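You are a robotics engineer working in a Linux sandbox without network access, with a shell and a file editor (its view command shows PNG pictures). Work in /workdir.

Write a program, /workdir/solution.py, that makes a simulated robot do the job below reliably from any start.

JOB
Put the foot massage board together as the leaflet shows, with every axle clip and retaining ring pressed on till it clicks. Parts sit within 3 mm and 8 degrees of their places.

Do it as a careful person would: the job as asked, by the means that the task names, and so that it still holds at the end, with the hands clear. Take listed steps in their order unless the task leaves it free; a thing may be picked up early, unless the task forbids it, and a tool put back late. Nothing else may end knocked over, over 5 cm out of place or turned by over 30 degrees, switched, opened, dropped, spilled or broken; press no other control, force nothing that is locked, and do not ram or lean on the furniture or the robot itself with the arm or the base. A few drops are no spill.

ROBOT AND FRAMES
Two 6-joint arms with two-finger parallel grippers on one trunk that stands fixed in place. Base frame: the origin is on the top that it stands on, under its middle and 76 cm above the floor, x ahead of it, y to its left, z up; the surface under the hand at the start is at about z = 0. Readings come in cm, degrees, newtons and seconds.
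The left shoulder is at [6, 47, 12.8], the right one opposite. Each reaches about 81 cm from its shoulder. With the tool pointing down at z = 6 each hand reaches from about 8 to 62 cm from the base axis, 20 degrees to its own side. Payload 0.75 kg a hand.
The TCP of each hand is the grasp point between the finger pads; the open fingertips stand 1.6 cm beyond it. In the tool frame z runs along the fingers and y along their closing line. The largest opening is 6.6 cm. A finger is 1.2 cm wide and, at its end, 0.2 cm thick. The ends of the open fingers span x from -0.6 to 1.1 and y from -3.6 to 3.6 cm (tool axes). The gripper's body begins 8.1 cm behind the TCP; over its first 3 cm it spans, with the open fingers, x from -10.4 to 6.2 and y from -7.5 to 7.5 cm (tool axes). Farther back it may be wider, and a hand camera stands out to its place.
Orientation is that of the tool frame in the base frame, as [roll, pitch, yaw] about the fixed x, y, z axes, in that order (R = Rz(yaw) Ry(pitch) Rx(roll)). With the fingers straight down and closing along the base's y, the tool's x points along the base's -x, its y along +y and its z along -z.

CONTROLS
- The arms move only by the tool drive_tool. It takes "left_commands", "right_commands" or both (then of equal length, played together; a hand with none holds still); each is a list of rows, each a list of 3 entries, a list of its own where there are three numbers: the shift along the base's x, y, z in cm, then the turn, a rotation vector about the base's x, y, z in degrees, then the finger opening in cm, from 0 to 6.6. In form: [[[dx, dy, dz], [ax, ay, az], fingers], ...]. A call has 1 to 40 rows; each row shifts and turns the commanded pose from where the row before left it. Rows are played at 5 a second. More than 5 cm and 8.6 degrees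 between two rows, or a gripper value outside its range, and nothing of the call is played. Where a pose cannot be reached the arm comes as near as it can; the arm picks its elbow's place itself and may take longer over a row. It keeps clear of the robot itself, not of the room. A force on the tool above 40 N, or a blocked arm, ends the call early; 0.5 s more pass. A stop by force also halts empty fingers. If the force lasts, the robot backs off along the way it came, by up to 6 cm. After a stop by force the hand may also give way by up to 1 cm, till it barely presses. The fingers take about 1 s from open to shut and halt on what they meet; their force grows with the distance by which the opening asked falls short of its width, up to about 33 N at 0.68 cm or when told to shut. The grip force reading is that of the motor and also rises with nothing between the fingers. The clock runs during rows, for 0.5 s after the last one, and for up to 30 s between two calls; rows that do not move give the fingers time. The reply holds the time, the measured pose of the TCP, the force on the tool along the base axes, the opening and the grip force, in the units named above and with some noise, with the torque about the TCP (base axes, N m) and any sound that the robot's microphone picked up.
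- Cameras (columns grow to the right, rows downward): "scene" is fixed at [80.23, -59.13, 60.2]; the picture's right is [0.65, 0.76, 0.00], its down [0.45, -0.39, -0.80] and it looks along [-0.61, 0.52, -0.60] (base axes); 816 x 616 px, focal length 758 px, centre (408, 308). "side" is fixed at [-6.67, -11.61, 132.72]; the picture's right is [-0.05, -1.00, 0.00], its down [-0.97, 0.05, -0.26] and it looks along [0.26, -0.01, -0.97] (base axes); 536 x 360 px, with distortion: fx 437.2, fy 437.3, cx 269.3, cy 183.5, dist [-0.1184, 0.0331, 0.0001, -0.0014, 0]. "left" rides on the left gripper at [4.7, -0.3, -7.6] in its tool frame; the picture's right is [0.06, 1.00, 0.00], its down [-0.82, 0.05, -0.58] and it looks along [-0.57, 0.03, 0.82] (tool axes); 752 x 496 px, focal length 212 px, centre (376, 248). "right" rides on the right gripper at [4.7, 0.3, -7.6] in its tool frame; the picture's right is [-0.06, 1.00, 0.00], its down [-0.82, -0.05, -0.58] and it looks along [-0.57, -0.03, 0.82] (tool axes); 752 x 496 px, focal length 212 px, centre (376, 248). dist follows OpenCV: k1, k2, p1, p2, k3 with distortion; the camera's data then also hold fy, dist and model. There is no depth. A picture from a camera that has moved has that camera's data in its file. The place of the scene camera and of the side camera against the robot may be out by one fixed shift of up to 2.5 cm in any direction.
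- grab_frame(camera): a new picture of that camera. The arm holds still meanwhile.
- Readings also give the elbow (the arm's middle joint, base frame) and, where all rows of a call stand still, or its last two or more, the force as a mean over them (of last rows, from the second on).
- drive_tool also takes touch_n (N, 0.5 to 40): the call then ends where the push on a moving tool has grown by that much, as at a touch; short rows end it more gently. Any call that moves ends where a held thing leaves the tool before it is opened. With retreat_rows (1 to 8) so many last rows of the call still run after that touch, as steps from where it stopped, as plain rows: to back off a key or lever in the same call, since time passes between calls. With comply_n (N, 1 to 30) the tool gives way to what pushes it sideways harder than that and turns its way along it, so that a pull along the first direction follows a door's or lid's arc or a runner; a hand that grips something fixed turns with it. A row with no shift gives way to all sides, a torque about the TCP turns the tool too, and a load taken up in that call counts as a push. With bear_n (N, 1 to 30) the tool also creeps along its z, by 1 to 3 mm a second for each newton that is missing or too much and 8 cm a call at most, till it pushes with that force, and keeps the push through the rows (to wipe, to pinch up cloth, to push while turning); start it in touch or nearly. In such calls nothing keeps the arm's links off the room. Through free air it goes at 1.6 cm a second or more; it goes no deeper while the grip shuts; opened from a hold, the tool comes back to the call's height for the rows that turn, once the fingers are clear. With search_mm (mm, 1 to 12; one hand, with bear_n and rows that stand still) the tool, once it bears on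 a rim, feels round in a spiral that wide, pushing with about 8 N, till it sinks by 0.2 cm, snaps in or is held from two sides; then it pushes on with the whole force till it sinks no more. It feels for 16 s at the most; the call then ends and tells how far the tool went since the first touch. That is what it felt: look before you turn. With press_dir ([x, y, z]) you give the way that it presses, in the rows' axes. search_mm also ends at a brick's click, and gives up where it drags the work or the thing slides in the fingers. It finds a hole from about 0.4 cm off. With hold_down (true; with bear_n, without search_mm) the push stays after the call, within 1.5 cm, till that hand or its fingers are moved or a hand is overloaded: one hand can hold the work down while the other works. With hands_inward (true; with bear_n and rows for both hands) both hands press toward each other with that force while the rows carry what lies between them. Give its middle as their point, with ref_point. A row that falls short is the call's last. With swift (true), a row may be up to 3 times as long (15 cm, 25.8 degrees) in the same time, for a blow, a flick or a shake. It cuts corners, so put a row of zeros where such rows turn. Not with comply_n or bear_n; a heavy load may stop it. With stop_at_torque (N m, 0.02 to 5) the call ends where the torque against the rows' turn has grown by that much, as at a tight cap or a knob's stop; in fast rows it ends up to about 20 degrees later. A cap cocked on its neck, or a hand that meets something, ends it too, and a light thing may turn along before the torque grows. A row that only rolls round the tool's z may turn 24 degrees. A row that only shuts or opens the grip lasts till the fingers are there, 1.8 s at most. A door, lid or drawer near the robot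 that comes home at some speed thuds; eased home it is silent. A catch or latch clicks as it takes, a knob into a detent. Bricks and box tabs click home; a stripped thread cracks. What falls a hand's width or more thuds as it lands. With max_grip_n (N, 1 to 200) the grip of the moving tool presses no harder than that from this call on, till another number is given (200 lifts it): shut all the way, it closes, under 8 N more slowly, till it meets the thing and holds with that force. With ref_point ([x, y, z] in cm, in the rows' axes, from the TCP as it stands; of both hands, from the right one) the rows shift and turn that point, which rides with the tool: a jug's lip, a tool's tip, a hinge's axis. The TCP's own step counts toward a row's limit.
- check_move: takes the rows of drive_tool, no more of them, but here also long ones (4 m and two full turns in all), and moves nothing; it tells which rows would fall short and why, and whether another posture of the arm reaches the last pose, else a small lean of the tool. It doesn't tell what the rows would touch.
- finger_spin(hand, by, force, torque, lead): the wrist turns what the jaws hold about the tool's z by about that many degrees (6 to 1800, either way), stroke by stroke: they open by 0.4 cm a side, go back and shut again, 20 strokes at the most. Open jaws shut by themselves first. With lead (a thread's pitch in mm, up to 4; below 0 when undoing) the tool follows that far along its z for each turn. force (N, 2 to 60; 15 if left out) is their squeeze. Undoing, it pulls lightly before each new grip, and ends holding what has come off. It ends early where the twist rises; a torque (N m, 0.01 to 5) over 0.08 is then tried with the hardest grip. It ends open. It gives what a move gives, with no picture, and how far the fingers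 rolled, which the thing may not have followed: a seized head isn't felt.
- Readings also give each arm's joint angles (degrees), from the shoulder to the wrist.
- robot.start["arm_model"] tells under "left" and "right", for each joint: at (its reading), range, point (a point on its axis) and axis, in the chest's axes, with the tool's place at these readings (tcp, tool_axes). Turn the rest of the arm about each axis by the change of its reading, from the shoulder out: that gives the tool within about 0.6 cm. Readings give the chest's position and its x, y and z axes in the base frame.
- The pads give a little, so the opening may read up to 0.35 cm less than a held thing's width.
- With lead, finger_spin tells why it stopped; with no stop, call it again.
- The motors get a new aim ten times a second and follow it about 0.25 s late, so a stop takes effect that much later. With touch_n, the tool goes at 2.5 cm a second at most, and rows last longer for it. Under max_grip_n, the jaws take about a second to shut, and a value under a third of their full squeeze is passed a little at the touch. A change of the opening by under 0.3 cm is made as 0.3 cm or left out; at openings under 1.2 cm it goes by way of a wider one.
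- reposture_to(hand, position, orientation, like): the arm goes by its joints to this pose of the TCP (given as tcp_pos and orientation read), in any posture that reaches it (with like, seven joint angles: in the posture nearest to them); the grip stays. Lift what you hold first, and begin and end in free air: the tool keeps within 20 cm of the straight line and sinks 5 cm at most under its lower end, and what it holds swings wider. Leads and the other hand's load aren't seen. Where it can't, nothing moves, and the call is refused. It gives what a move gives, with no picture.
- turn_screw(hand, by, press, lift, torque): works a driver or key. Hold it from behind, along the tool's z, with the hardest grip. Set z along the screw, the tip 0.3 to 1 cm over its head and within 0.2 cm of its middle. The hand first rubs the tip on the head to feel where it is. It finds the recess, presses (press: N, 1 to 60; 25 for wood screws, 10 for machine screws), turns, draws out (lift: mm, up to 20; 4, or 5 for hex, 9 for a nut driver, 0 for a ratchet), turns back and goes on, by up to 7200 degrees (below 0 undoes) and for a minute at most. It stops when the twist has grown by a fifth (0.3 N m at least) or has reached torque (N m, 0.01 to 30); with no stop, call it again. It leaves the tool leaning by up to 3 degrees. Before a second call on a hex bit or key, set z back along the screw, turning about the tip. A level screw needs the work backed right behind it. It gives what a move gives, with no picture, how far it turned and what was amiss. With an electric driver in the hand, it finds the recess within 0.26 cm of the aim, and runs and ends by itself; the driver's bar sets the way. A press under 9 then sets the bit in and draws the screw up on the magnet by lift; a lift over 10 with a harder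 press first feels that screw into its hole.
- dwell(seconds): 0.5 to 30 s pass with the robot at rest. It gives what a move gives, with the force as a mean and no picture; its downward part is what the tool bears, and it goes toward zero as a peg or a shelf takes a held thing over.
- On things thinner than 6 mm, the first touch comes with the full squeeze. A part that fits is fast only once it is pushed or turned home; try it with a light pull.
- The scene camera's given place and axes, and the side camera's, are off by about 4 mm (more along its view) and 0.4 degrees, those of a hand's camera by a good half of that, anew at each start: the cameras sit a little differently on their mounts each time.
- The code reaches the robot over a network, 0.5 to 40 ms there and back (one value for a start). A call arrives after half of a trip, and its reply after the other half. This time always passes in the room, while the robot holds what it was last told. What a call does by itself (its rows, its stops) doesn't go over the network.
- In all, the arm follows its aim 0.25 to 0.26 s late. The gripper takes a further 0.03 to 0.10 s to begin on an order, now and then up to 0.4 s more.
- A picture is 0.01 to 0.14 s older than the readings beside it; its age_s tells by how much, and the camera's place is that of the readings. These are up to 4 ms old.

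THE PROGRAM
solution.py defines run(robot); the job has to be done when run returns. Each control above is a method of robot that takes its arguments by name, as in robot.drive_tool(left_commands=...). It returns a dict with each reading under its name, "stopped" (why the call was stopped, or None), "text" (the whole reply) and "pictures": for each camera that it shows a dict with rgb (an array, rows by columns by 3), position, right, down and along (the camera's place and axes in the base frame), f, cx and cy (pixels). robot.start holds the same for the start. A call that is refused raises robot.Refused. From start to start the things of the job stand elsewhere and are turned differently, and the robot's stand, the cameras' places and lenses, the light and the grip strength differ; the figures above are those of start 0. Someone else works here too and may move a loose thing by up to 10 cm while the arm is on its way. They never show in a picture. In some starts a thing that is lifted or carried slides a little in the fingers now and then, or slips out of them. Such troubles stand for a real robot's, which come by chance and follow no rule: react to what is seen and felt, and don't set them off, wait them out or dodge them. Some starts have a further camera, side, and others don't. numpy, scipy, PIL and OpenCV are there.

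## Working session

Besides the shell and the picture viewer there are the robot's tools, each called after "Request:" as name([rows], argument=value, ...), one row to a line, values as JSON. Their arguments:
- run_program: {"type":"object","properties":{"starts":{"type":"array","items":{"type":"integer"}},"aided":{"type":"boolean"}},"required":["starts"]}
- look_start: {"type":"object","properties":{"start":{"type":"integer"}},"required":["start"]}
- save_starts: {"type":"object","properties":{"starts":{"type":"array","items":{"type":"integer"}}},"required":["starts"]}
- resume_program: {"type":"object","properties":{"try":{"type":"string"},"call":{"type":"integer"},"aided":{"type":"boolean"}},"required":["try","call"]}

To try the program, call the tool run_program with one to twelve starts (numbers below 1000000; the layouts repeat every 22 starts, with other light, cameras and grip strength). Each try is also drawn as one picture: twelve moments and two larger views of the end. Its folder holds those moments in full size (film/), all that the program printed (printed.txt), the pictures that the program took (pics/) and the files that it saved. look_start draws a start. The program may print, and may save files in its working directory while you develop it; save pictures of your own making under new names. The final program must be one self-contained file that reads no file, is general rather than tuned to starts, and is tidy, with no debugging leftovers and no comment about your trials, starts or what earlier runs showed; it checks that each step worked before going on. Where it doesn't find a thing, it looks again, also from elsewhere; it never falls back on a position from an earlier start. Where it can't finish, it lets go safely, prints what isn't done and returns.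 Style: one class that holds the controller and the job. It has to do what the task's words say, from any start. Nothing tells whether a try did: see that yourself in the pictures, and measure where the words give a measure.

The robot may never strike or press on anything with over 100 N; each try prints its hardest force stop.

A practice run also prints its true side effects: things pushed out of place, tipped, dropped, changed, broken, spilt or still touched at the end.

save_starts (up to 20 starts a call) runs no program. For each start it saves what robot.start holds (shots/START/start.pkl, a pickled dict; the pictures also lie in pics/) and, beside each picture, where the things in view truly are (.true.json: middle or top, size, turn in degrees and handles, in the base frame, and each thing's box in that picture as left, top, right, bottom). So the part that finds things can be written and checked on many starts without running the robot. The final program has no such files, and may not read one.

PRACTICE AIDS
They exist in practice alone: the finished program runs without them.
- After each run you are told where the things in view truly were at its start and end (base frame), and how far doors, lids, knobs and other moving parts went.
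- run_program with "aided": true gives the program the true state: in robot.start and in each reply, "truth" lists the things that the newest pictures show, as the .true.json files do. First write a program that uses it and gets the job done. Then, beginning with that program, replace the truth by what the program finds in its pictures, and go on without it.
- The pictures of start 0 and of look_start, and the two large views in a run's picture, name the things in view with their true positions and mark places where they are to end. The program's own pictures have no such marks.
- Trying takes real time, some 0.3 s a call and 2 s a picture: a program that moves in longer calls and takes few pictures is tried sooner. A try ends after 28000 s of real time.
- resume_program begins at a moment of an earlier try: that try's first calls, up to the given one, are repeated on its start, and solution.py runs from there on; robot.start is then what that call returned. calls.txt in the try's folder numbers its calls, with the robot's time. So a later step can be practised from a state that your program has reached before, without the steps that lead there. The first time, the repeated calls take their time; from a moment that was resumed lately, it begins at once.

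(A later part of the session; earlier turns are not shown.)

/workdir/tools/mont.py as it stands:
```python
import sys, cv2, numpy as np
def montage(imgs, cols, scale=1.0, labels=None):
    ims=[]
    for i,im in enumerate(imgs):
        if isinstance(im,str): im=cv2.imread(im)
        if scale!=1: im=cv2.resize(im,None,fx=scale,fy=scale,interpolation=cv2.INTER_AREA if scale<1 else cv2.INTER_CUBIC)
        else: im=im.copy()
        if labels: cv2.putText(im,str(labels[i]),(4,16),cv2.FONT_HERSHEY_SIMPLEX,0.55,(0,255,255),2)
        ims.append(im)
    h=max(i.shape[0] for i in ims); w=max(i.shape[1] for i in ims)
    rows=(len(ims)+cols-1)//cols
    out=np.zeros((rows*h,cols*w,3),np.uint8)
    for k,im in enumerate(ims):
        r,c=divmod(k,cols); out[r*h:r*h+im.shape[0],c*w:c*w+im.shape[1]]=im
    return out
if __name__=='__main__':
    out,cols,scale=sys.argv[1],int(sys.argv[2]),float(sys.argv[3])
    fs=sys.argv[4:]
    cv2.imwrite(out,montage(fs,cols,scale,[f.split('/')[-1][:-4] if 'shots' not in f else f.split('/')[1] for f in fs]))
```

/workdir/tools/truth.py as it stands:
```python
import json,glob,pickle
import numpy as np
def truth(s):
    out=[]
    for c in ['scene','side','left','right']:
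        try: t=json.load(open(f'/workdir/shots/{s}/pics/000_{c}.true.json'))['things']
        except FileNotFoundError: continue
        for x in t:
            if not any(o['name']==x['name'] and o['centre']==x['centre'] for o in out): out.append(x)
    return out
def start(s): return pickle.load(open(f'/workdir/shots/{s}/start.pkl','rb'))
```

```bash
cd /workdir/runs/004_start5; ls . pics film; head -c 5000 printed.txt | cut -c1-420; head -20 calls.txt
```

```text
.:
calls.txt
film
film.png
log.pkl
pics
printed.txt
solution.py

film:
00_0s.png
01_5s.png
02_11s.png
03_11s.png
04_16s.png
05_21s.png
06_27s.png
07_34s.png
08_39s.png
09_39s.png
10_43s.png
11_43s.png

pics:
000_left.json
000_left.png
000_right.json
000_right.png
000_scene.json
000_scene.png
000_side.json
000_side.png
004_left.json
004_left.png
034_left.json
034_left.png
037_left.json
037_left.png
039_left.json
039_left.png
041_left.json
041_left.png
044_left.json
044_left.png
046_left.json
046_left.png
050_right.json
050_right.png
052_right.json
052_right.png
054_right.json
054_right.png
056_right.json
056_right.png
057_scene.json
057_scene.png
/workdir/runs/004_start5 ['.link', 'solution.py', 'printed.txt', 'pics'] 3.13.15 (main, Aug  5 2026, 12:25:43) [GCC 15.3.0] 2 True
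['Refused', 'start']
left [ -5.63 -34.95 -11.15] [-0.1 -0.5  0. ] -> 3.2 [33.86, 12.35, 14.02] [179.3, 0.0, 179.9] [-7.0, 10.0, -1.9] None [] 2.05
time: 3.2
left_tcp_pos: [33.86, 12.35, 14.02]
left_orientation: [179.3, 0.0, 179.9]
left_contact_force: [-7.0, 10.0, -1.9]
left_ft_torque: [0.08, 0.15, -0.07]
left_finger_gap: 6.59
left_grip_force: 0.0
left_joint angles: [51.4, 18.5, 0.0, 81.9, -0.4, 80.2, 51.3]
left_elbow: [15.52, 35.22, 39.41]
right_tcp_pos: [30.78, -46.82, 25.61]
right_orientation: [-179.8, -0.3, 179.8]
right_contact_force: [1.0, -0.5, 0.7]
right_ft_torque: [0.09, 0.02, 0.01]
right_finger_gap: 6.59
right_grip_force: 0.2
right_joint angles: [0.5, -20.6, 0.0, 105.6, -0.1, 95.4, 0.7]
right_elbow: [1.0, -47.0, 43.02]
left joints allow a turn about the tool's z of: [220.0, -120.0]
chest position: [0.01, 0.02, 12.8]
chest axes: [[1.0, 0.0, 0.0], [0.0, 1.0, 0.0], [0.0, 0.0, 1.0]]
left [0. 0. 0.] [0. 0. 0.] -> 3.9 [33.88, 12.23, 13.98] [179.2, 0.2, -179.9] [-8.9, 9.9, -2.1] None [] 0.47
left [0. 0. 0.] [0. 0. 0.] -> 4.7 [33.89, 12.21, 13.98] [179.3, 0.2, -179.9] [-7.6, 9.5, -1.2] None [] 0.48
pic left 0.5 None
taken ['stopped', 'text', 'taken', 'truth', 'pictures']
left [0.1 0.  0. ] [0. 0. 0.] -> 5.4 [33.92, 12.18, 14.02] [179.3, 0.3, -179.9] [-7.7, 9.8, -2.3] None [] 0.48
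left [0.1 0.  0. ] [0. 0. 0.] -> 6.2 [33.99, 12.09, 14.0] [179.4, 0.3, -179.9] [-7.4, 9.2, -2.6] None [] 0.62
left [0.1 0.  0. ] [0. 0. 0.] -> 6.9 [34.0, 12.08, 14.01] [179.4, 0.3, -179.9] [-8.6, 8.6, -2.4] None [] 0.51
left [0.1 0.  0. ] [0. 0. 0.] -> 7.7 [34.09, 12.11, 14.03] [179.4, 0.3, -179.9] [-9.0, 10.0, -2.3] None [] 0.47
left [0.1 0.  0. ] [0. 0. 0.] -> 8.4 [34.23, 11.98, 13.99] [179.5, 0.4, -179.9] [-8.6, 10.0, -2.8] None [] 0.49
left [0.1 0.  0. ] [0. 0. 0.] -> 9.1 [34.29, 12.04, 14.02] [179.5, 0.4, -179.9] [-7.6, 7.7, -2.4] None [] 0.48
left [-0.1  0.   0. ] [0. 0. 0.] -> 9.9 [34.29, 12.04, 14.02] [179.5, 0.4, -179.9] [-5.6, 6.4, -1.2] None [] 0.48
left [-0.1  0.   0. ] [0. 0. 0.] -> 10.6 [34.3, 12.04, 14.01] [179.5, 0.4, -179.9] [-0.6, 1.6, 1.1] None [] 0.47
left [-0.1  0.   0. ] [0. 0. 0.] -> 11.4 [34.29, 12.04, 14.0] [179.5, 0.4, -179.9] [-0.7, 0.5, 1.5] None [] 0.62
left [-0.1  0.   0. ] [0. 0. 0.] -> 12.1 [34.25, 12.08, 13.93] [179.4, 0.3, -179.9] [3.5, -3.2, 3.1] None [] 0.48
left [-0.1  0.   0. ] [0. 0. 0.] -> 12.8 [34.15, 12.09, 13.84] [179.2, 0.2, -179.9] [4.4, -4.6, 3.7] None [] 0.5
left [-0.1  0.   0. ] [0. 0. 0.] -> 13.6 [34.14, 12.09, 13.82] [179.2, 0.2, -179.9] [4.2, -2.9, 3.5] None [] 0.47
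left [0.  0.1 0. ] [0. 0. 0.] -> 14.3 [34.08, 12.11, 13.71] [179.1, 0.1, -179.9] [4.7, -6.3, 4.3] None [] 0.48
left [0.  0.1 0. ] [0. 0. 0.] -> 15.1 [34.04, 12.19, 13.65] [179.0, 0.1, 180.0] [4.7, -5.2, 3.4] None [] 0.46
left [0.  0.1 0. ] [0. 0. 0.] -> 15.8 [34.01, 12.2, 13.57] [178.9, 0.0, 180.0] [4.9, -7.2, 2.2] None [] 0.48
left [0.  0.1 0. ] [0. 0. 0.] -> 16.6 [33.97, 12.28, 13.43] [178.8, -0.1, 180.0] [5.7, -7.0, 3.1] None [] 0.65
left [0.  0.1 0. ] [0. 0. 0.] -> 17.3 [33.94, 12.34, 13.32] [178.7, -0.2, 180.0] [5.4, -7.5, 3.3] None [] 0.48
left [0.  0.1 0. ] [0. 0. 0.] -> 18.0 [33.89, 12.42, 13.2] [178.6, -0.3, -179.9] [5.8, -8.6, 2.2] None [] 0.48
left [0.  0.  0.1] [0. 0. 0.] -> 18.8 [33.87, 12.48, 13.12] [178.5, -0.4, -179.9] [6.7, -9.4, 0.8] None [] 0.48
left [0.  0.  0.1] [0. 0. 0.] -> 19.5 [33.87, 12.5, 13.12] [178.4, -0.4, -179.9] [1.7, -2.3, -3.1] None [] 0.48
left [0.  0.  0.1] [0. 0. 0.] -> 20.2 [33.86, 12.57, 13.15] [178.3, -0.4, -179.9] [1.1, -0.9, -3.9] None [] 0.48
left [0.  0.  0.1] [0. 0. 0.] -> 21.0 [33.86, 12.57, 13.17] [178.3, -0.4, -179.9] [0.9, -1.3, -3.6] None [] 0.48
left [0.  0.  0.1] [0. 0. 0.] -> 21.7 [33.83, 12.62, 13.19] [178.2, -0.5, -179.9] [1.3, -1.9, -3.6] None [] 0.73
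left [0.  0.  0.1] [0. 0. 0.] -> 22.5 [33.78, 12.66, 13.24] [178.1, -0.6, -179.9] [-1.4, 1.1, -6.4] None [] 0.57
left [-8.78 -3.66 -6.24] [-1.9 -0.6 -0.1] -> 23.8 [25.23, 9.1, 7.5] [180.0, 0.6, 179.8] [4.2, -10.0, -0.2] None [] 1.06
pic left 0.47 None
left [-0.23 -0.1  -0.5 ] [  0.5   0.5 -89.8] -> 27.0 [24.74, 9.01, 7.88] [-178.0, 0.3, 90.7] [-6.0, 10.1, -0.7] None [] 2.42
pic left 0.68 None
left [ 9.26 -1.01  1.12] [ 0.3 -2.  -0.7] -> 28.4 [33.78, 7.94, 8.93] [-179.6, 0.1, 89.6] [-8.1, 10.9, -2.2] None [] 0.98
pic left 0.44 None
left [2.22 0.06 0.07] [ 0.4 -0.2 90.4] -> 31.6 [36.12, 7.93, 9.05] [178.8, -0.1, 179.3] [-9.3, 11.8, -1.1] None [] 2.06
pic left 0.47 None
left [ -5.12 -17.93  -0.05] [-1.2 -0.1  0.7] -> 33.6 [32.81, -4.72, 8.75] [179.3, 0.2, -179.7] [-1.9, 5.5, 1.7] None [] 1.43
pic left 0.59 None
left [-3.81 -5.28 -0.75] [ -0.4   0.7 -90.3] -> 34.5 [32.26, -5.07, 8.61] [179.6, -0.2, 170.4] [-1.2, 4.9, 2.2] None [] 0.75
pic left 0.43 None
left [-2.26 15.07 11.39] [-0.4 -0.2  9.6] -> 36.6 [30.14, 9.28, 18.93] [179.2, -0.4, 179.1] [8.0, -12.1, 2.3] None [] 1.51
right [  2.23  22.7
1 3.2 s drive_tool
2 3.9 s drive_tool
3 4.7 s drive_tool
4 4.7 s grab_frame
5 5.4 s drive_tool
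6 6.2 s drive_tool
7 6.9 s drive_tool
8 7.7 s drive_tool
9 8.4 s drive_tool
10 9.1 s drive_tool
11 9.9 s drive_tool
12 10.6 s drive_tool
13 11.4 s drive_tool
14 12.1 s drive_tool
15 12.8 s drive_tool
16 13.6 s drive_tool
17 14.3 s drive_tool
18 15.1 s drive_tool
19 15.8 s drive_tool
20 16.6 s drive_tool
```

```bash
cd /workdir/runs/004_start5/pics; python3 /workdir/tools/mont.py /workdir/view/a.png 2 1.3 034_left.png 037_left.png 039_left.png 041_left.png;  python3 /workdir/tools/mont.py /workdir/view/b.png 2 1.3 044_left.png 050_right.png 052_right.png 054_right.png
```

```text
(no output)
```

View /workdir/view/a.png

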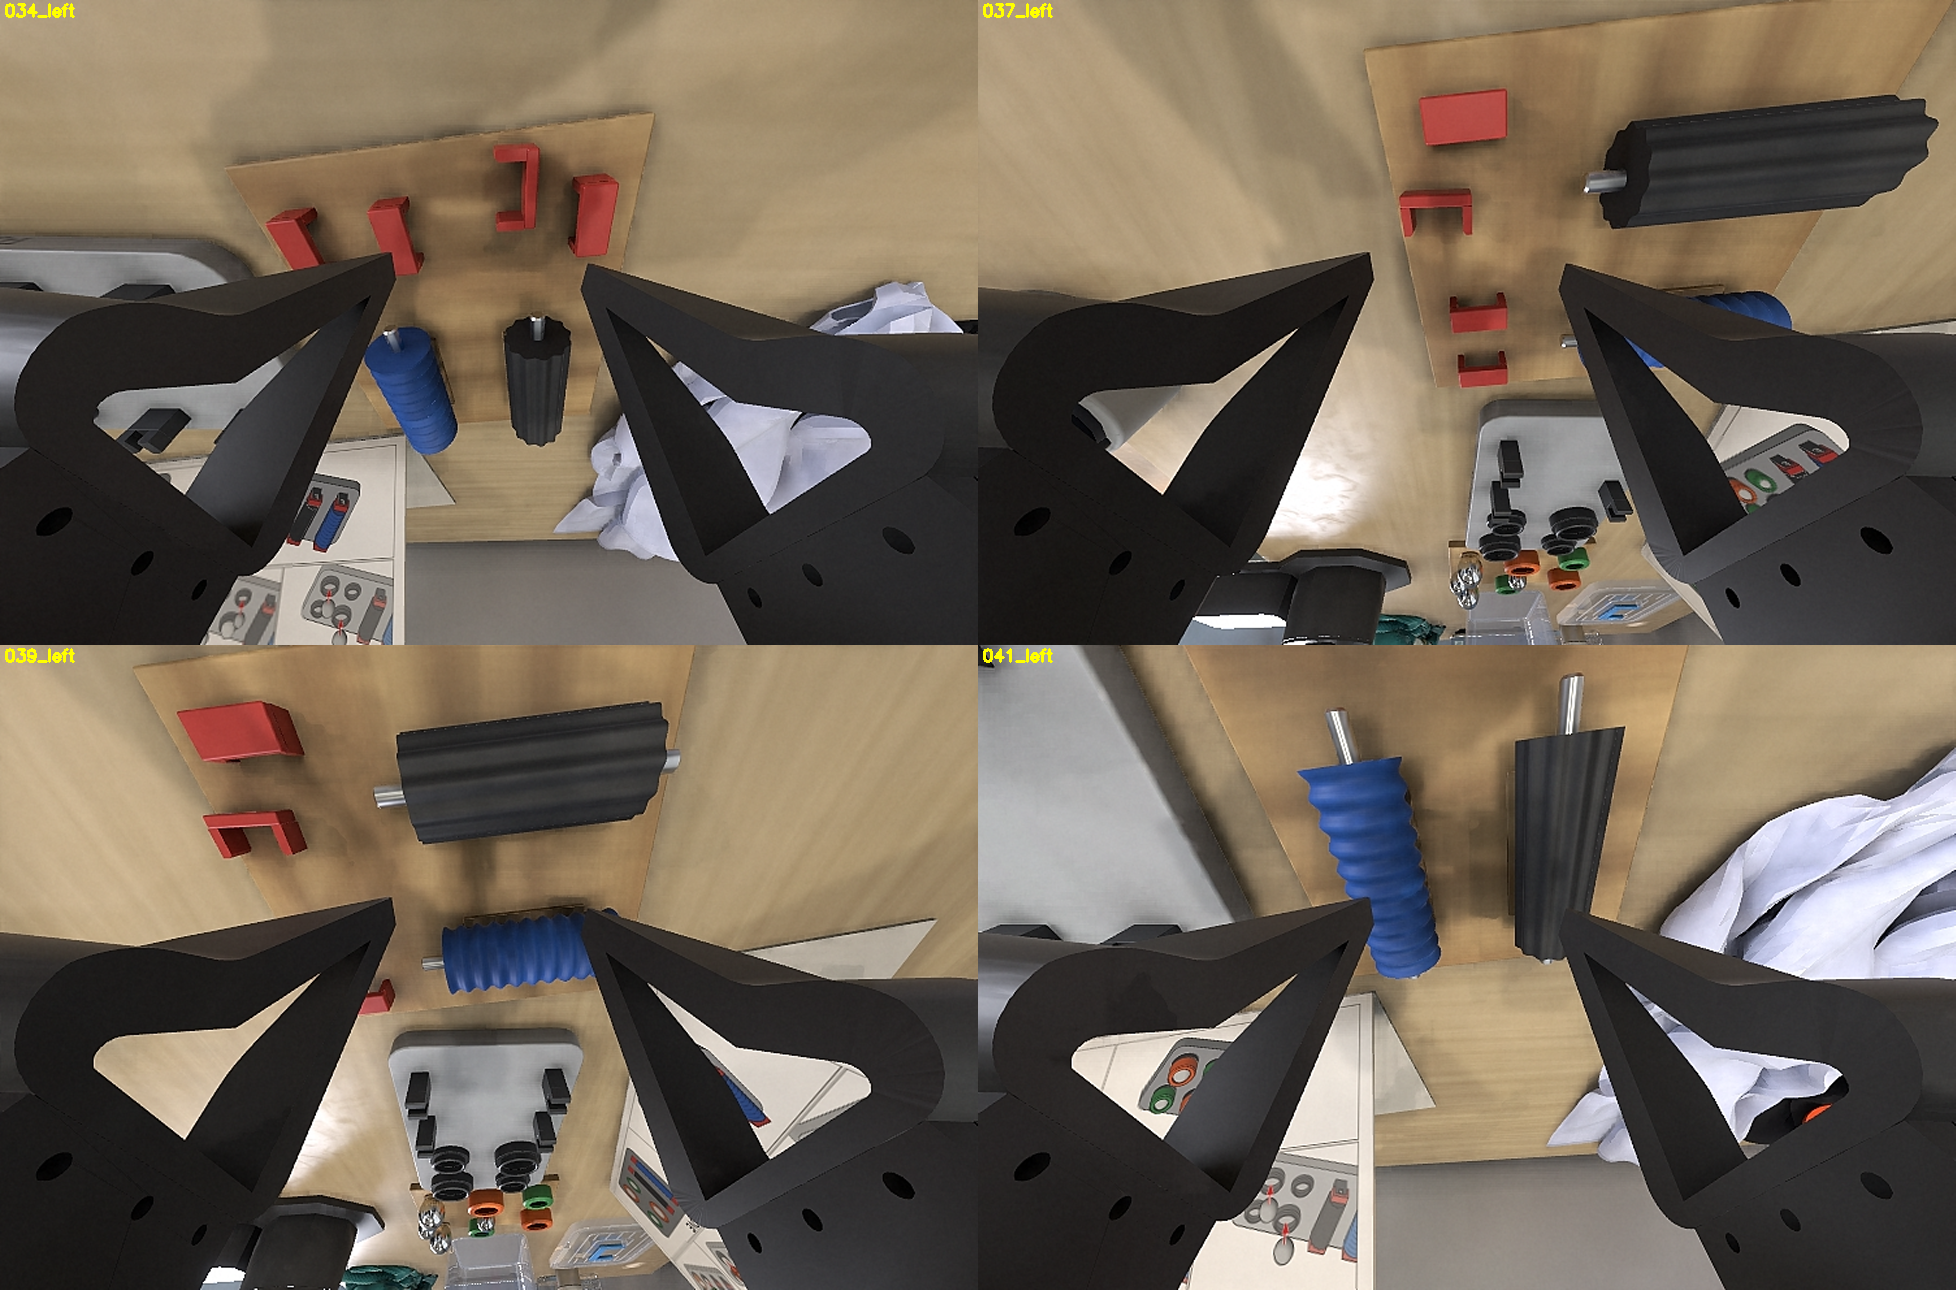

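View /workdir/view/b.png

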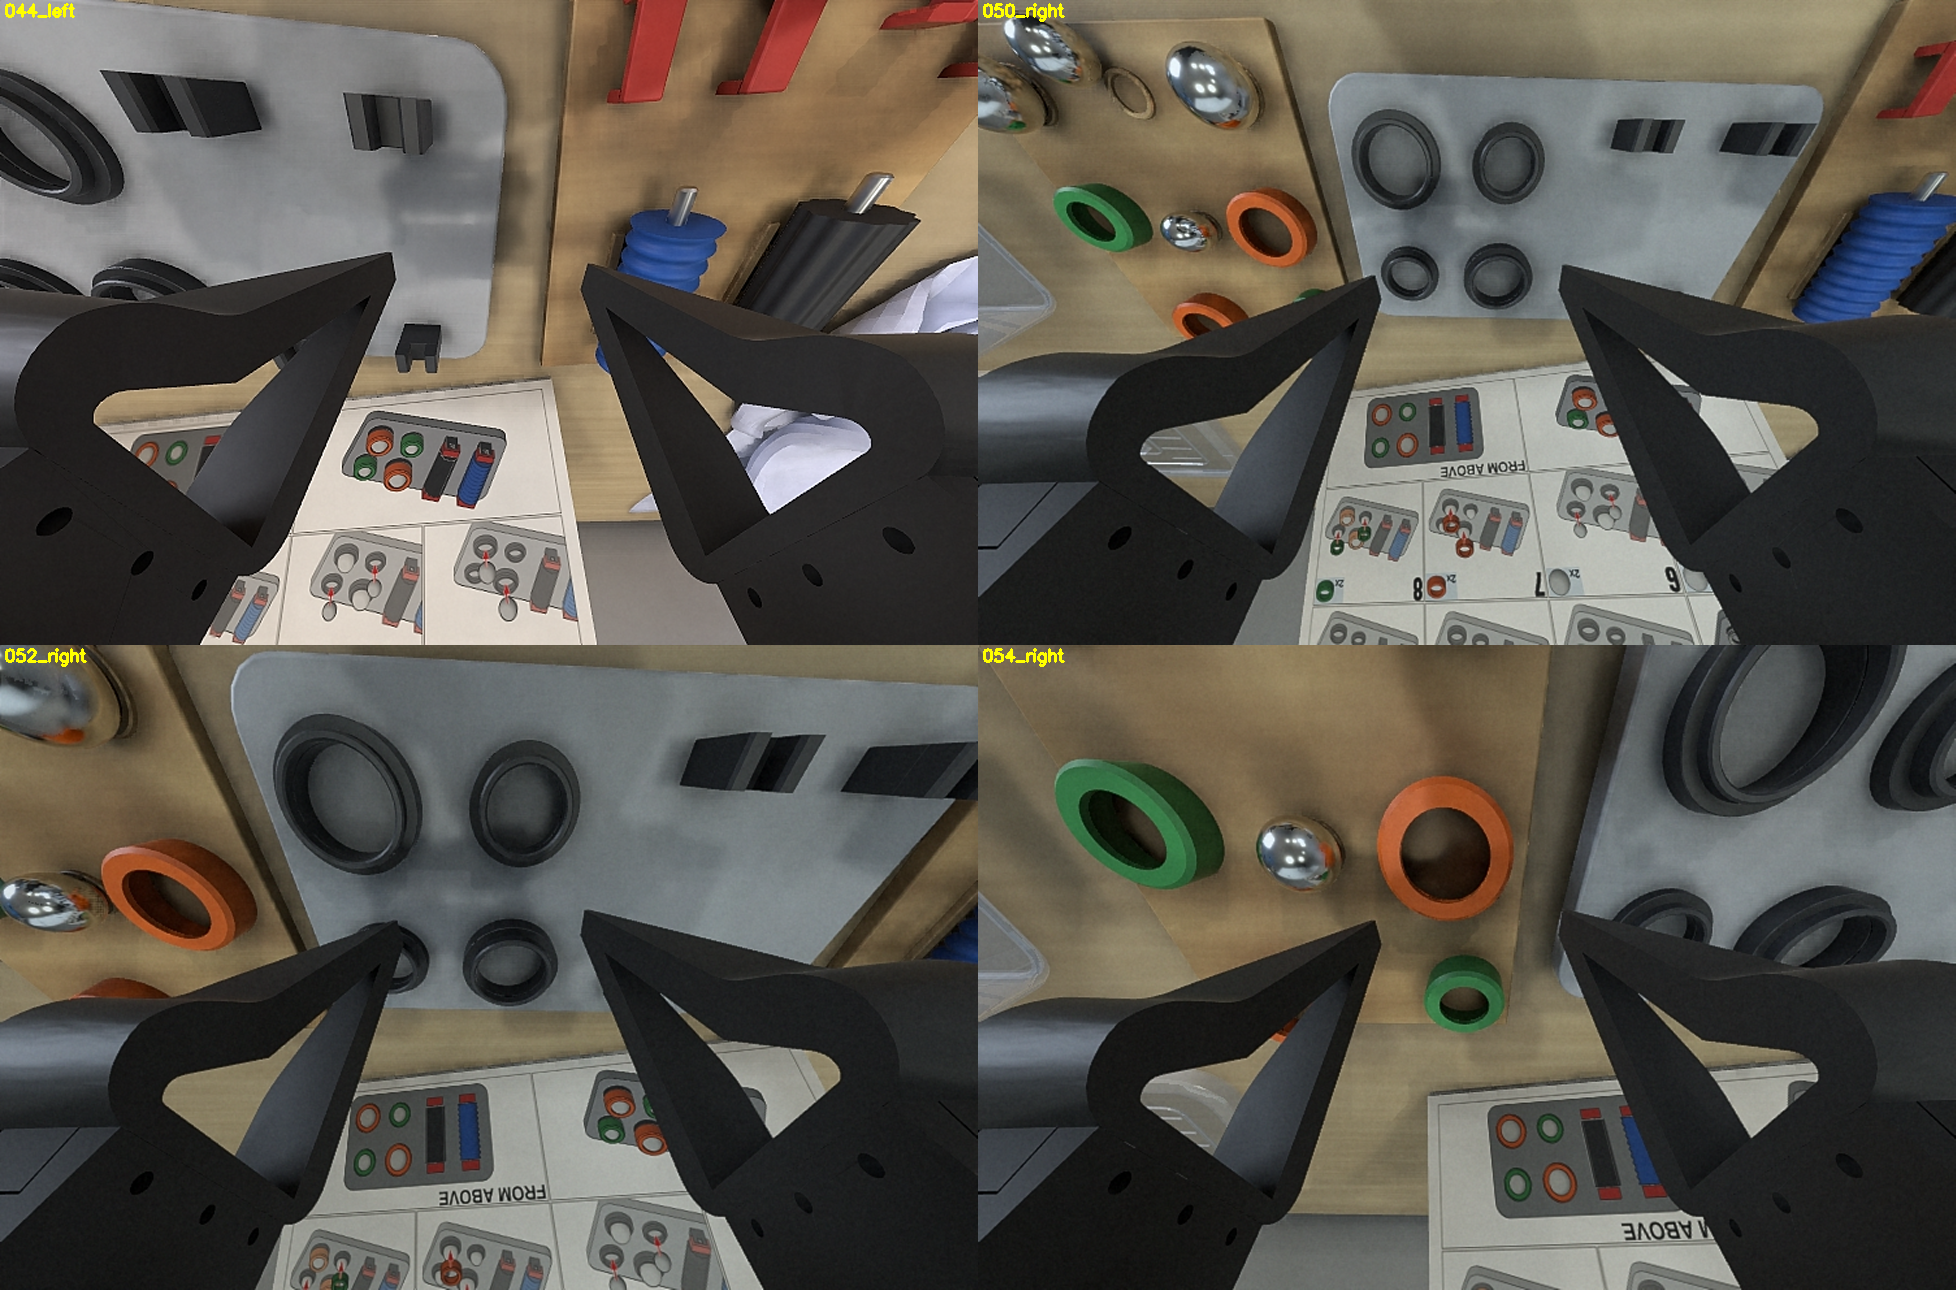

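```bash
cd /workdir; cat > tools/crop.py <<'EOF'
import sys,cv2,numpy as np
def crop(f,x0,y0,x1,y1,k,gamma=1.0,grid=20):
    im=cv2.imread(f) if isinstance(f,str) else f
    c=im[y0:y1,x0:x1]
    c=(255*(c/255.)**gamma).astype(np.uint8)
    c=cv2.resize(c,None,fx=k,fy=k,interpolation=cv2.INTER_CUBIC)
    if grid:
        for x in range((x0//grid+1)*grid,x1,grid):
            X=int((x-x0+.5)*k); cv2.line(c,(X,0),(X,8),(0,255,255),1); cv2.putText(c,str(x),(X-12,20),0,.4,(0,255,255),1)
        for y in range((y0//grid+1)*grid,y1,grid):
            Y=int((y-y0+.5)*k); cv2.line(c,(0,Y),(8,Y),(0,255,255),1); cv2.putText(c,str(y),(9,Y+4),0,.4,(0,255,255),1)
    return c
EOF
python3 - <<'EOF'
import sys; sys.path.insert(0,'tools')
from crop import *; from mont import montage
p='runs/004_start5/pics/'
ims=[crop(p+'037_left.png',310,130,400,200,7),crop(p+'034_left.png',370,100,490,205,5),crop(p+'039_left.png',125,30,250,175,4),
crop(p+'044_left.png',250,60,350,130,6,.6),crop(p+'044_left.png',285,235,360,300,8,.6),crop(p+'054_right.png',520,0,720,140,3,.6)]
cv2.imwrite('view/a.png',montage(ims,3))
EOF
```

```text
(no output)
```

View /workdir/view/a.png

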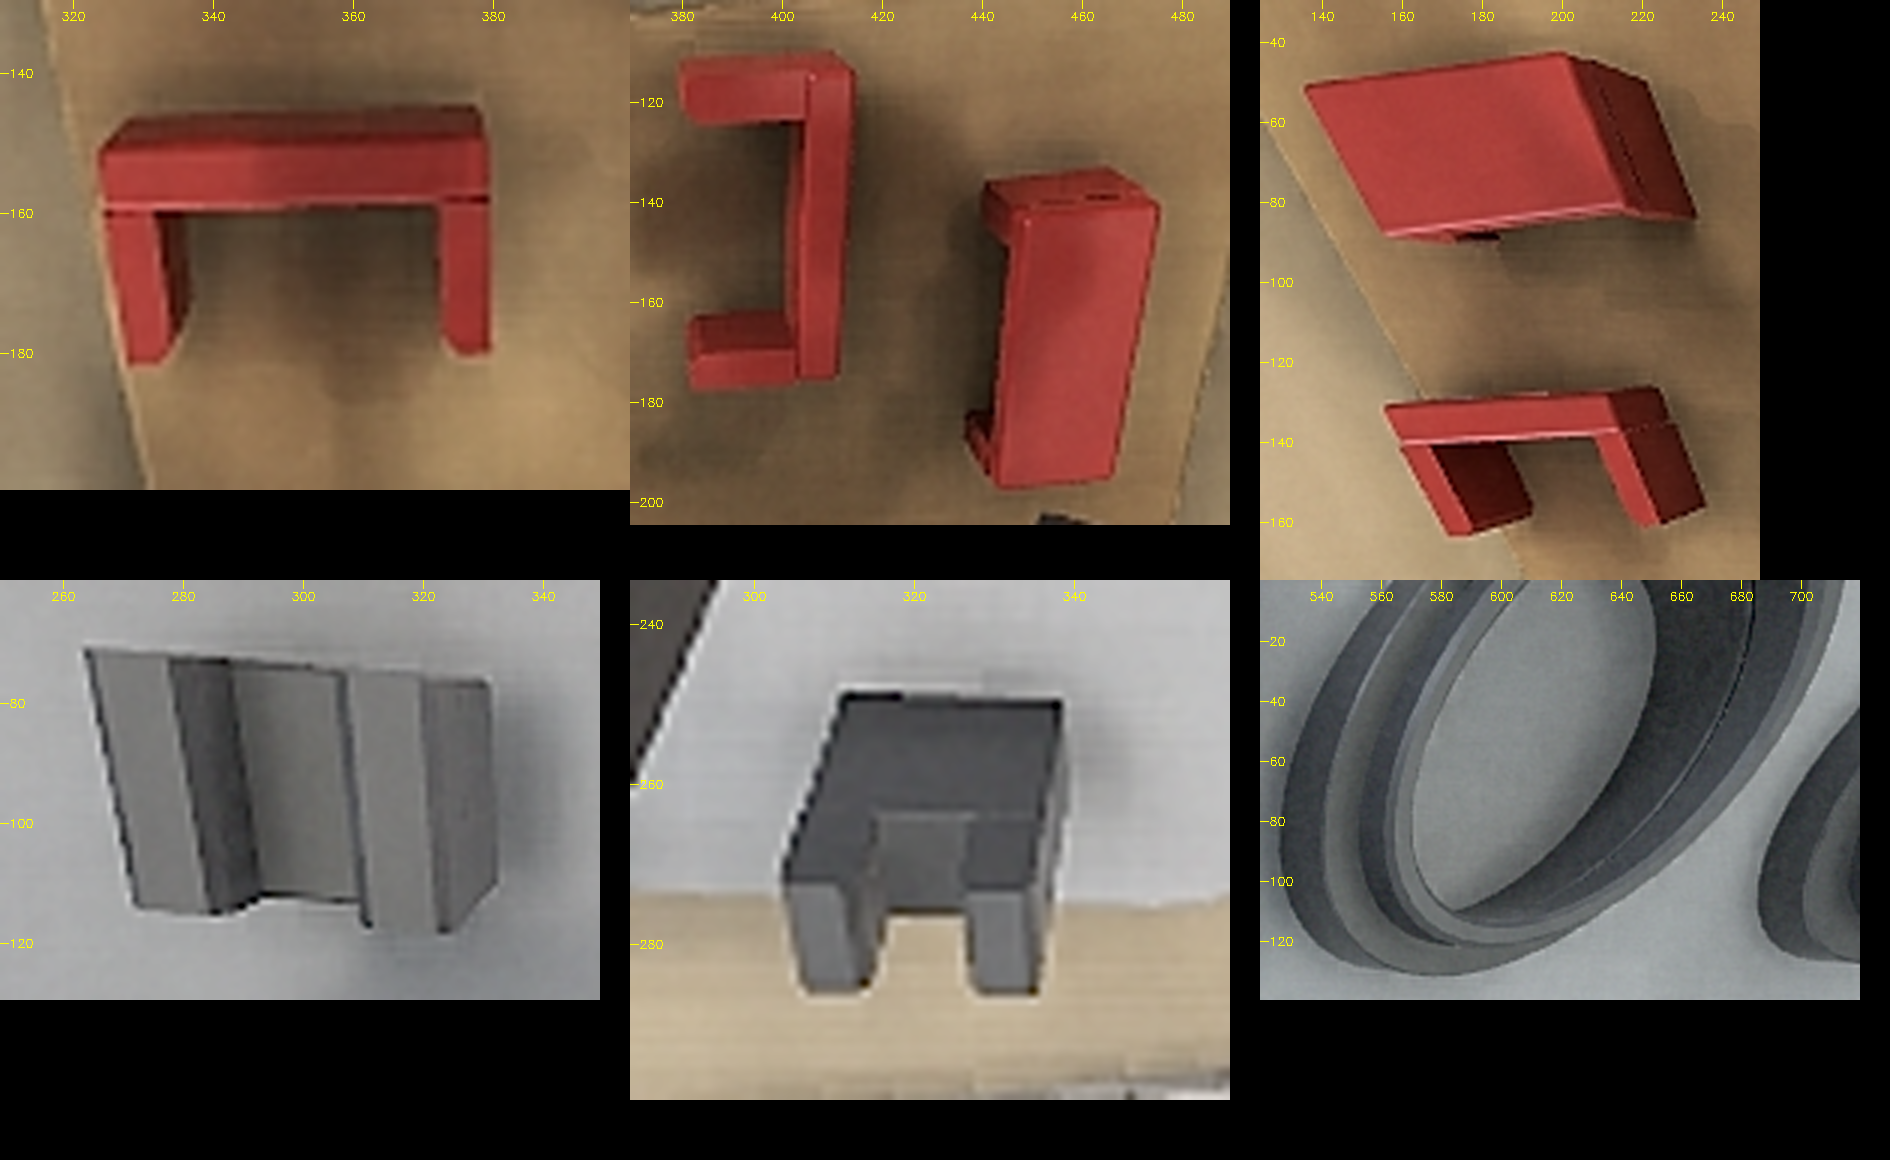

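```bash
cd /workdir; python3 - <<'EOF'
import sys; sys.path.insert(0,'/workdir/tools')
from truth import *
from scipy.spatial.transform import Rotation as Rot
import os
for s in range(0,40,3):
    if not os.path.exists(f'shots/{s}/start.pkl'): continue
    d=start(s)
    o=[]
    for c,p in d['pictures'].items():
        o.append(f"{c} {p['rgb'].shape[1]}x{p['rgb'].shape[0]} f{p['f']} {p['cx']},{p['cy']} {'D' if 'dist' in p else ''}")
    p=d['pictures']['right']; R=Rot.from_euler('xyz',d['right_orientation'],degrees=True).as_matrix()
    print(s,'|'.join(o), np.round(R.T@(p['position']-d['right_tcp_pos']),2), np.round(R.T@p['along'],3))
names=set()
for s in range(40):
    if os.path.exists(f'shots/{s}/start.pkl'):
        for t in truth(s): names.add((t['name'],tuple(t.get('size',()))))
for n in sorted(names): print(n)
print([s for s in range(40) if os.path.exists(f'shots/{s}/start.pkl') and 'side' not in start(s)['pictures']])
EOF
```

```text
0 scene 816x616 f758.3 408.0,308.0 |right 752x496 f212.4 376.0,248.0 |left 752x496 f212.4 376.0,248.0 |side 536x360 f437.2 269.3,183.5 D [ 4.74  0.17 -7.55] [-0.574 -0.033  0.818]
3 scene 816x616 f769.6 408.0,308.0 |right 752x496 f212.4 376.0,248.0 |left 752x496 f212.4 376.0,248.0 |side 536x360 f437.2 269.3,183.5 D [ 4.72  0.37 -7.53] [-0.573 -0.035  0.819]
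6 scene 816x616 f668.2 408.0,308.0 |right 752x496 f212.4 376.0,248.0 |left 752x496 f212.4 376.0,248.0 |side 536x360 f393.3 269.3,183.5 D [ 4.63  0.24 -7.56] [-0.573 -0.035  0.818]
9 scene 816x616 f846.2 408.0,308.0 |right 752x496 f212.4 376.0,248.0 |left 752x496 f212.4 376.0,248.0 |side 536x360 f437.2 269.3,183.5 D [ 4.62  0.25 -7.56] [-0.575 -0.032  0.818]
12 scene 816x616 f715.8 408.0,308.0 |right 752x496 f212.4 376.0,248.0 |left 752x496 f212.4 376.0,248.0 |side 536x360 f404.3 269.3,183.5 D [ 4.7   0.21 -7.55] [-0.573 -0.034  0.819]
15 scene 816x616 f846.2 408.0,308.0 |right 752x496 f212.4 376.0,248.0 |left 752x496 f212.4 376.0,248.0 |side 536x360 f412.5 269.3,183.5 D [ 4.75  0.18 -7.55] [-0.574 -0.035  0.818]
18 scene 816x616 f702.1 408.0,308.0 |right 752x496 f212.4 376.0,248.0 |left 752x496 f212.4 376.0,248.0 |side 536x360 f437.2 269.3,183.5 D [ 4.69  0.35 -7.57] [-0.573 -0.035  0.819]
21 scene 816x616 f683.5 408.0,308.0 |right 752x496 f212.4 376.0,248.0 |left 752x496 f212.4 376.0,248.0 |side 536x360 f401.4 269.3,183.5 D [ 4.79  0.27 -7.55] [-0.576 -0.034  0.817]
24 scene 816x616 f846.2 408.0,308.0 |right 752x496 f212.4 376.0,248.0 |left 752x496 f212.4 376.0,248.0 |side 536x360 f393.2 269.3,183.5 D [ 4.75  0.36 -7.54] [-0.574 -0.034  0.818]
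27 scene 816x616 f846.2 408.0,308.0 |right 752x496 f212.4 376.0,248.0 |left 752x496 f212.4 376.0,248.0 |side 536x360 f346.6 269.3,183.5 D [ 4.64  0.22 -7.56] [-0.575 -0.035  0.817]
30 scene 816x616 f690.3 408.0,308.0 |right 752x496 f212.4 376.0,248.0 |left 752x496 f212.4 376.0,248.0 |side 536x360 f396.1 269.3,183.5 D [ 4.67  0.37 -7.55] [-0.576 -0.037  0.817]
33 scene 816x616 f846.2 408.0,308.0 |right 752x496 f212.4 376.0,248.0 |left 752x496 f212.4 376.0,248.0 |side 536x360 f379.3 269.3,183.5 D [ 4.77  0.32 -7.55] [-0.574 -0.035  0.818]
36 scene 816x616 f846.2 408.0,308.0 |right 752x496 f212.4 376.0,248.0 |left 752x496 f212.4 376.0,248.0 |side 536x360 f398.7 269.3,183.5 D [ 4.79  0.24 -7.55] [-0.575 -0.035  0.818]
39 scene 816x616 f846.2 408.0,308.0 |right 752x496 f212.4 376.0,248.0 |left 752x496 f212.4 376.0,248.0 |side 536x360 f383.3 269.3,183.5 D [ 4.76  0.29 -7.54] [-0.574 -0.034  0.818]
('axle clip', (3.1, 1.4, 1.7))
('fluted roller', (3.7, 3.7, 12.0))
('large retaining ring', (5.0, 5.1, 1.9))
('large steel ball', (3.6, 3.6, 3.6))
('massage board', (28.0, 15.6, 4.7))
('ribbed roller', (3.7, 3.7, 12.0))
('roller board', (18.0, 21.0, 1.3))
('shorts', ())
('small retaining ring', (4.2, 4.3, 1.7))
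('small steel ball', (2.8, 2.8, 2.8))
('table box left latch', ())
('tee shirt', ())
[]
```

```bash
cd /workdir; cat > tools/kin.py <<'EOF'
import numpy as np
from scipy.spatial.transform import Rotation as Rot
J=[0,1,3,4,5,6]
def rv(v): return Rot.from_rotvec(v).as_matrix()
def pose(p,R):
    T=np.eye(4); T[:3,:3]=R; T[:3,3]=p; return T
def rpy(a): return Rot.from_euler('xyz',a,degrees=True).as_matrix()
def read(d,h): return pose(d[h+'_tcp_pos'],rpy(d[h+'_orientation']))
def err(A,B):
    "B relative to A: shift cm, rotvec deg (base axes)"
    return np.r_[B[:3,3]-A[:3,3],Rot.from_matrix(B[:3,:3]@A[:3,:3].T).as_rotvec(degrees=True)]
class Arm:
    def __init__(s,start,h):
        m=start['arm_model'][h]; s.h=h
        c=np.array([0,0,12.8])
        s.q0=np.array(m['at'])[J]; s.pt=np.array(m['point'])[J]+c
        s.ax=np.array(m['axis'])[J]; s.ax/=np.linalg.norm(s.ax,axis=1)[:,None]
        s.rng=np.array(m['range'])[J]
        s.T0=pose(np.array(m['tcp'])+c,Rot.from_matrix(np.array(m['tool_axes']).T).as_matrix())
    def fk(s,q):
        T=np.eye(4); pts=[];axs=[]
        for p,a,d in zip(s.pt,s.ax,np.radians(q-s.q0)):
            pts.append(T[:3,:3]@p+T[:3,3]); axs.append(T[:3,:3]@a)
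            R=rv(a*d); T=T@pose(p-R@p,R)
        T=T@s.T0; pts=np.array(pts); axs=np.array(axs)
        return T,np.vstack([np.radians(np.cross(axs,T[:3,3]-pts).T),axs.T])
    def ik(s,T,q):
        q=np.array(q,float)
        for i in range(30):
            A,Jm=s.fk(q); e=err(A,T)
            if np.abs(e).max()<1e-4: break
            d=np.linalg.solve(Jm.T@Jm+1e-5*np.eye(6),Jm.T@e); q+=d*min(1,20/np.abs(d).max())
        return q
    def q(s,d): return s.ik(read(d,s.h),np.array(d[s.h+'_joint angles'])[J])
def down(p,yaw=180,tilt=(0,0,0)): return pose(p,rv(np.radians(tilt))@rpy([180,0,yaw]))
EOF
cat > tools/ex.py <<'EOF'
import numpy as np, pickle
from kin import *
class X:
    def __init__(s,robot):
        s.r=robot; s.last=robot.start; s.log=[]; s.n=0
        s.arm={h:Arm(robot.start,h) for h in('left','right')}
        s.cmd={h:read(robot.start,h) for h in s.arm}; s.g={h:6.6 for h in s.arm}
    def note(s,**k):
        d={a:b for a,b in s.last.items() if a not in('pictures','text','arm_model')}
        d.update(k); d['cmd']={h:T.copy() for h,T in s.cmd.items()}; d['n']=s.n; s.log.append(d)
    def path(s,h,Ts,g=None,tag=None,**kw):
        if g is not None: s.g[h]=g
        rows=[]
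        for T in Ts:
            e=err(s.cmd[h],T); n=int(max(1,np.ceil(np.linalg.norm(e[:3])/3.5),np.ceil(np.linalg.norm(e[3:])/8)))
            rows+=[[list(e[:3]/n),list(e[3:]/n),s.g[h]]]*n; s.cmd[h]=T.copy()
        for i in range(0,len(rows),40):
            s.last=s.r.drive_tool(**{h+'_commands':rows[i:i+40]},**kw); s.n+=1
        s.note(h=h,tag=tag)
        return s.last
    def go(s,h,T,**k): return s.path(h,[T],**k)
    def pic(s,c):
        r=s.r.grab_frame(camera=c); s.n+=1; p=r['pictures'][c]
        s.log[-1]['pic']={k:v for k,v in p.items() if k!='rgb'}; s.log[-1]['file']=f'pics/{s.n:03d}_{c}.png'; s.log[-1]['truth']=r.get('truth')
        return p
    def save(s):
        st={a:b for a,b in s.r.start.items() if a!='pictures'}
        pickle.dump((st,s.log),open('log.pkl','wb'))
EOF
cat > solution.py <<'EOF'
import sys; sys.path.insert(0,'/workdir/tools')
from ex import *
def run(robot):
    x=X(robot); h='right'; A=x.arm[h]
    x.go(h,down([30,-18,20]))
    T0=down([31,-17,11]); x.go(h,T0)
    q0=A.ik(T0,A.q(x.last))
    for j,d in enumerate([.2,.3,.4,.6,.6,.6]):
        q=q0.copy()
        for k in [1]*6+[-1]*12+[1]*8+[-2]:
            q[j]+=k*d
            x.go(h,A.fk(q)[0],tag=('j',j)); x.pic(h)
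    x.save()
EOF
```

```text
(no output)
```

Request:
run_program(starts=[5], aided=true)

```text
start 5: the program ran to its end; ended at 131 s after 326 calls; force stops 0; side effects: none; picture: runs/005_start5/film.png
truly, at the start (base frame, cm): massage board middle [33.5, -18.8, 2.4], turned -92.0 degrees; ribbed roller middle [36.2, 3.8, 2.8], turned -84.0 degrees; fluted roller middle [35.4, 11.8, 2.8], turned -84.0 degrees; large steel ball middle [26.0, -37.8, 2.7], turned -90.0 degrees; large steel ball middle [26.0, -50.2, 2.7], turned -90.0 degrees; small steel ball middle [24.4, -45.4, 2.3], turned -106.0 degrees; small steel ball middle [33.5, -44.0, 2.3], turned -90.0 degrees; axle clip middle [24.7, 13.2, 1.8], turned 6.0 degrees; axle clip middle [23.6, 9.8, 1.6], turned -178.0 degrees; axle clip middle [25.6, 4.4, 1.8], turned 6.0 degrees; axle clip middle [26.0, 0.1, 1.8], turned 6.0 degrees; large retaining ring middle [33.5, -38.4, 1.8], turned -90.0 degrees; large retaining ring middle [41.6, -47.2, 1.8], turned 132.0 degrees; small retaining ring middle [40.9, -37.7, 1.7], turned 165.0 degrees; small retaining ring middle [32.7, -50.0, 1.7], turned -90.0 degrees; table box left latch middle [33.7, -57.7, 11.9], turned to 148.0 degrees (shut 0.0, open 150.0)
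truly, at the end (base frame, cm): massage board middle [33.5, -18.8, 2.4], turned -92.0 degrees; ribbed roller middle [36.2, 3.8, 2.8], turned -84.0 degrees; fluted roller middle [35.4, 11.8, 2.8], turned -84.0 degrees; large steel ball middle [26.0, -37.8, 2.7], turned -90.0 degrees; large steel ball middle [26.0, -50.2, 2.7], turned -90.0 degrees; small steel ball middle [24.4, -45.4, 2.3], turned -106.0 degrees; small steel ball middle [33.5, -44.0, 2.3], turned -90.0 degrees; axle clip middle [24.7, 13.2, 1.8], turned 6.0 degrees; axle clip middle [23.6, 9.8, 1.6], turned -178.0 degrees; axle clip middle [25.6, 4.4, 1.8], turned 6.0 degrees; axle clip middle [26.0, 0.1, 1.8], turned 6.0 degrees; large retaining ring middle [33.5, -38.4, 1.8], turned -90.0 degrees; large retaining ring middle [41.6, -47.2, 1.8], turned 132.0 degrees; small retaining ring middle [40.9, -37.7, 1.7], turned 165.0 degrees; small retaining ring middle [32.7, -50.0, 1.7], turned -90.0 degrees; roller board middle [32.3, 7.3, 0.7], turned -84.0 degrees
truly, parts that move: table box left latch turns from 0 (shut) to 150 (open) degrees: 148 at the start, 148 to 148 on the way, 148 at the end
```

```bash
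cd /workdir; python3 -c "import matplotlib" ; cat > tools/plot.py <<'EOF'
import cv2, numpy as np
COL=[(200,0,0),(0,140,0),(0,0,220),(0,150,200),(180,0,180),(120,120,0),(0,0,0)]
def panel(series,title='',W=470,H=300,dots=False):
    im=np.full((H,W,3),255,np.uint8)
    xs=np.concatenate([np.asarray(s[0],float) for s in series]); ys=np.concatenate([np.asarray(s[1],float) for s in series])
    x0,x1,y0,y1=np.nanmin(xs),np.nanmax(xs),np.nanmin(ys),np.nanmax(ys)
    x1=max(x1,x0+1e-6); y1=max(y1,y0+1e-6)
    f=lambda x,y:(int(50+(x-x0)/(x1-x0)*(W-60)),int(H-22-(y-y0)/(y1-y0)*(H-42)))
    for t in np.linspace(0,1,5):
        y=y0+t*(y1-y0); x=x0+t*(x1-x0)
        cv2.line(im,f(x0,y),f(x1,y),(225,225,225)); cv2.line(im,f(x,y0),f(x,y1),(225,225,225))
        cv2.putText(im,f'{y:.2f}',(2,f(x0,y)[1]+4),0,.38,(0,0,0)); cv2.putText(im,f'{x:.2f}',(f(x,y0)[0]-22,H-6),0,.38,(0,0,0))
    for k,s in enumerate(series):
        p=[f(a,b) for a,b in zip(s[0],s[1]) if np.isfinite(a+b)]
        if not dots:
            for a,b in zip(p,p[1:]): cv2.line(im,a,b,COL[k%7],1,cv2.LINE_AA)
        for a in p: cv2.circle(im,a,2,COL[k%7],-1)
    cv2.putText(im,title,(55,13),0,.45,(0,0,0))
    return im
EOF
python3 - <<'EOF'
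import sys; sys.path.insert(0,'tools')
from kin import *; from plot import *; from mont import montage; import pickle
st,L=pickle.load(open('runs/005_start5/log.pkl','rb'))
A=Arm(st,'right'); ims=[]; im2=[];im3=[]
for j in range(6):
    S=[l for l in L if l['tag']==('j',j)]
    q=np.array([A.q(l) for l in S]); qc=np.array([A.ik(l['cmd']['right'],a) for l,a in zip(S,q)])
    qr=np.array([np.array(l['right_joint angles'])[J] for l in S])
    tau=np.array([A.fk(a)[1].T@np.r_[np.array(l['right_contact_force'])/100*57.3,np.array(l['right_ft_torque'])] for l,a in zip(S,q)])
    ims.append(panel([(qc[:,j],q[:,j]),(qc[:,j],qr[:,j]),(qc[:,j],qc[:,j])],f'j{j} q vs cmd'))
    im2.append(panel([(qc[:,j]-q[:,j],tau[:,j])],f'j{j} tau vs c-q'))
    im3.append(panel([(range(len(S)),(qc-q)[:,k]) for k in range(6)],f'j{j} all c-q'))
cv2.imwrite('view/a.png',montage(ims+im2+im3,3,.9))
print(np.round(q[-1],2),qr[-1])
EOF
```

```text
[ 50.47   9.9  100.99  -0.59  69.69  50.93] [ 50.5   9.9 100.9  -0.6  69.7  51. ]Traceback (most recent call last):
  File "<string>", line 1, in <module>
    import matplotlib
ModuleNotFoundError: No module named 'matplotlib'
```

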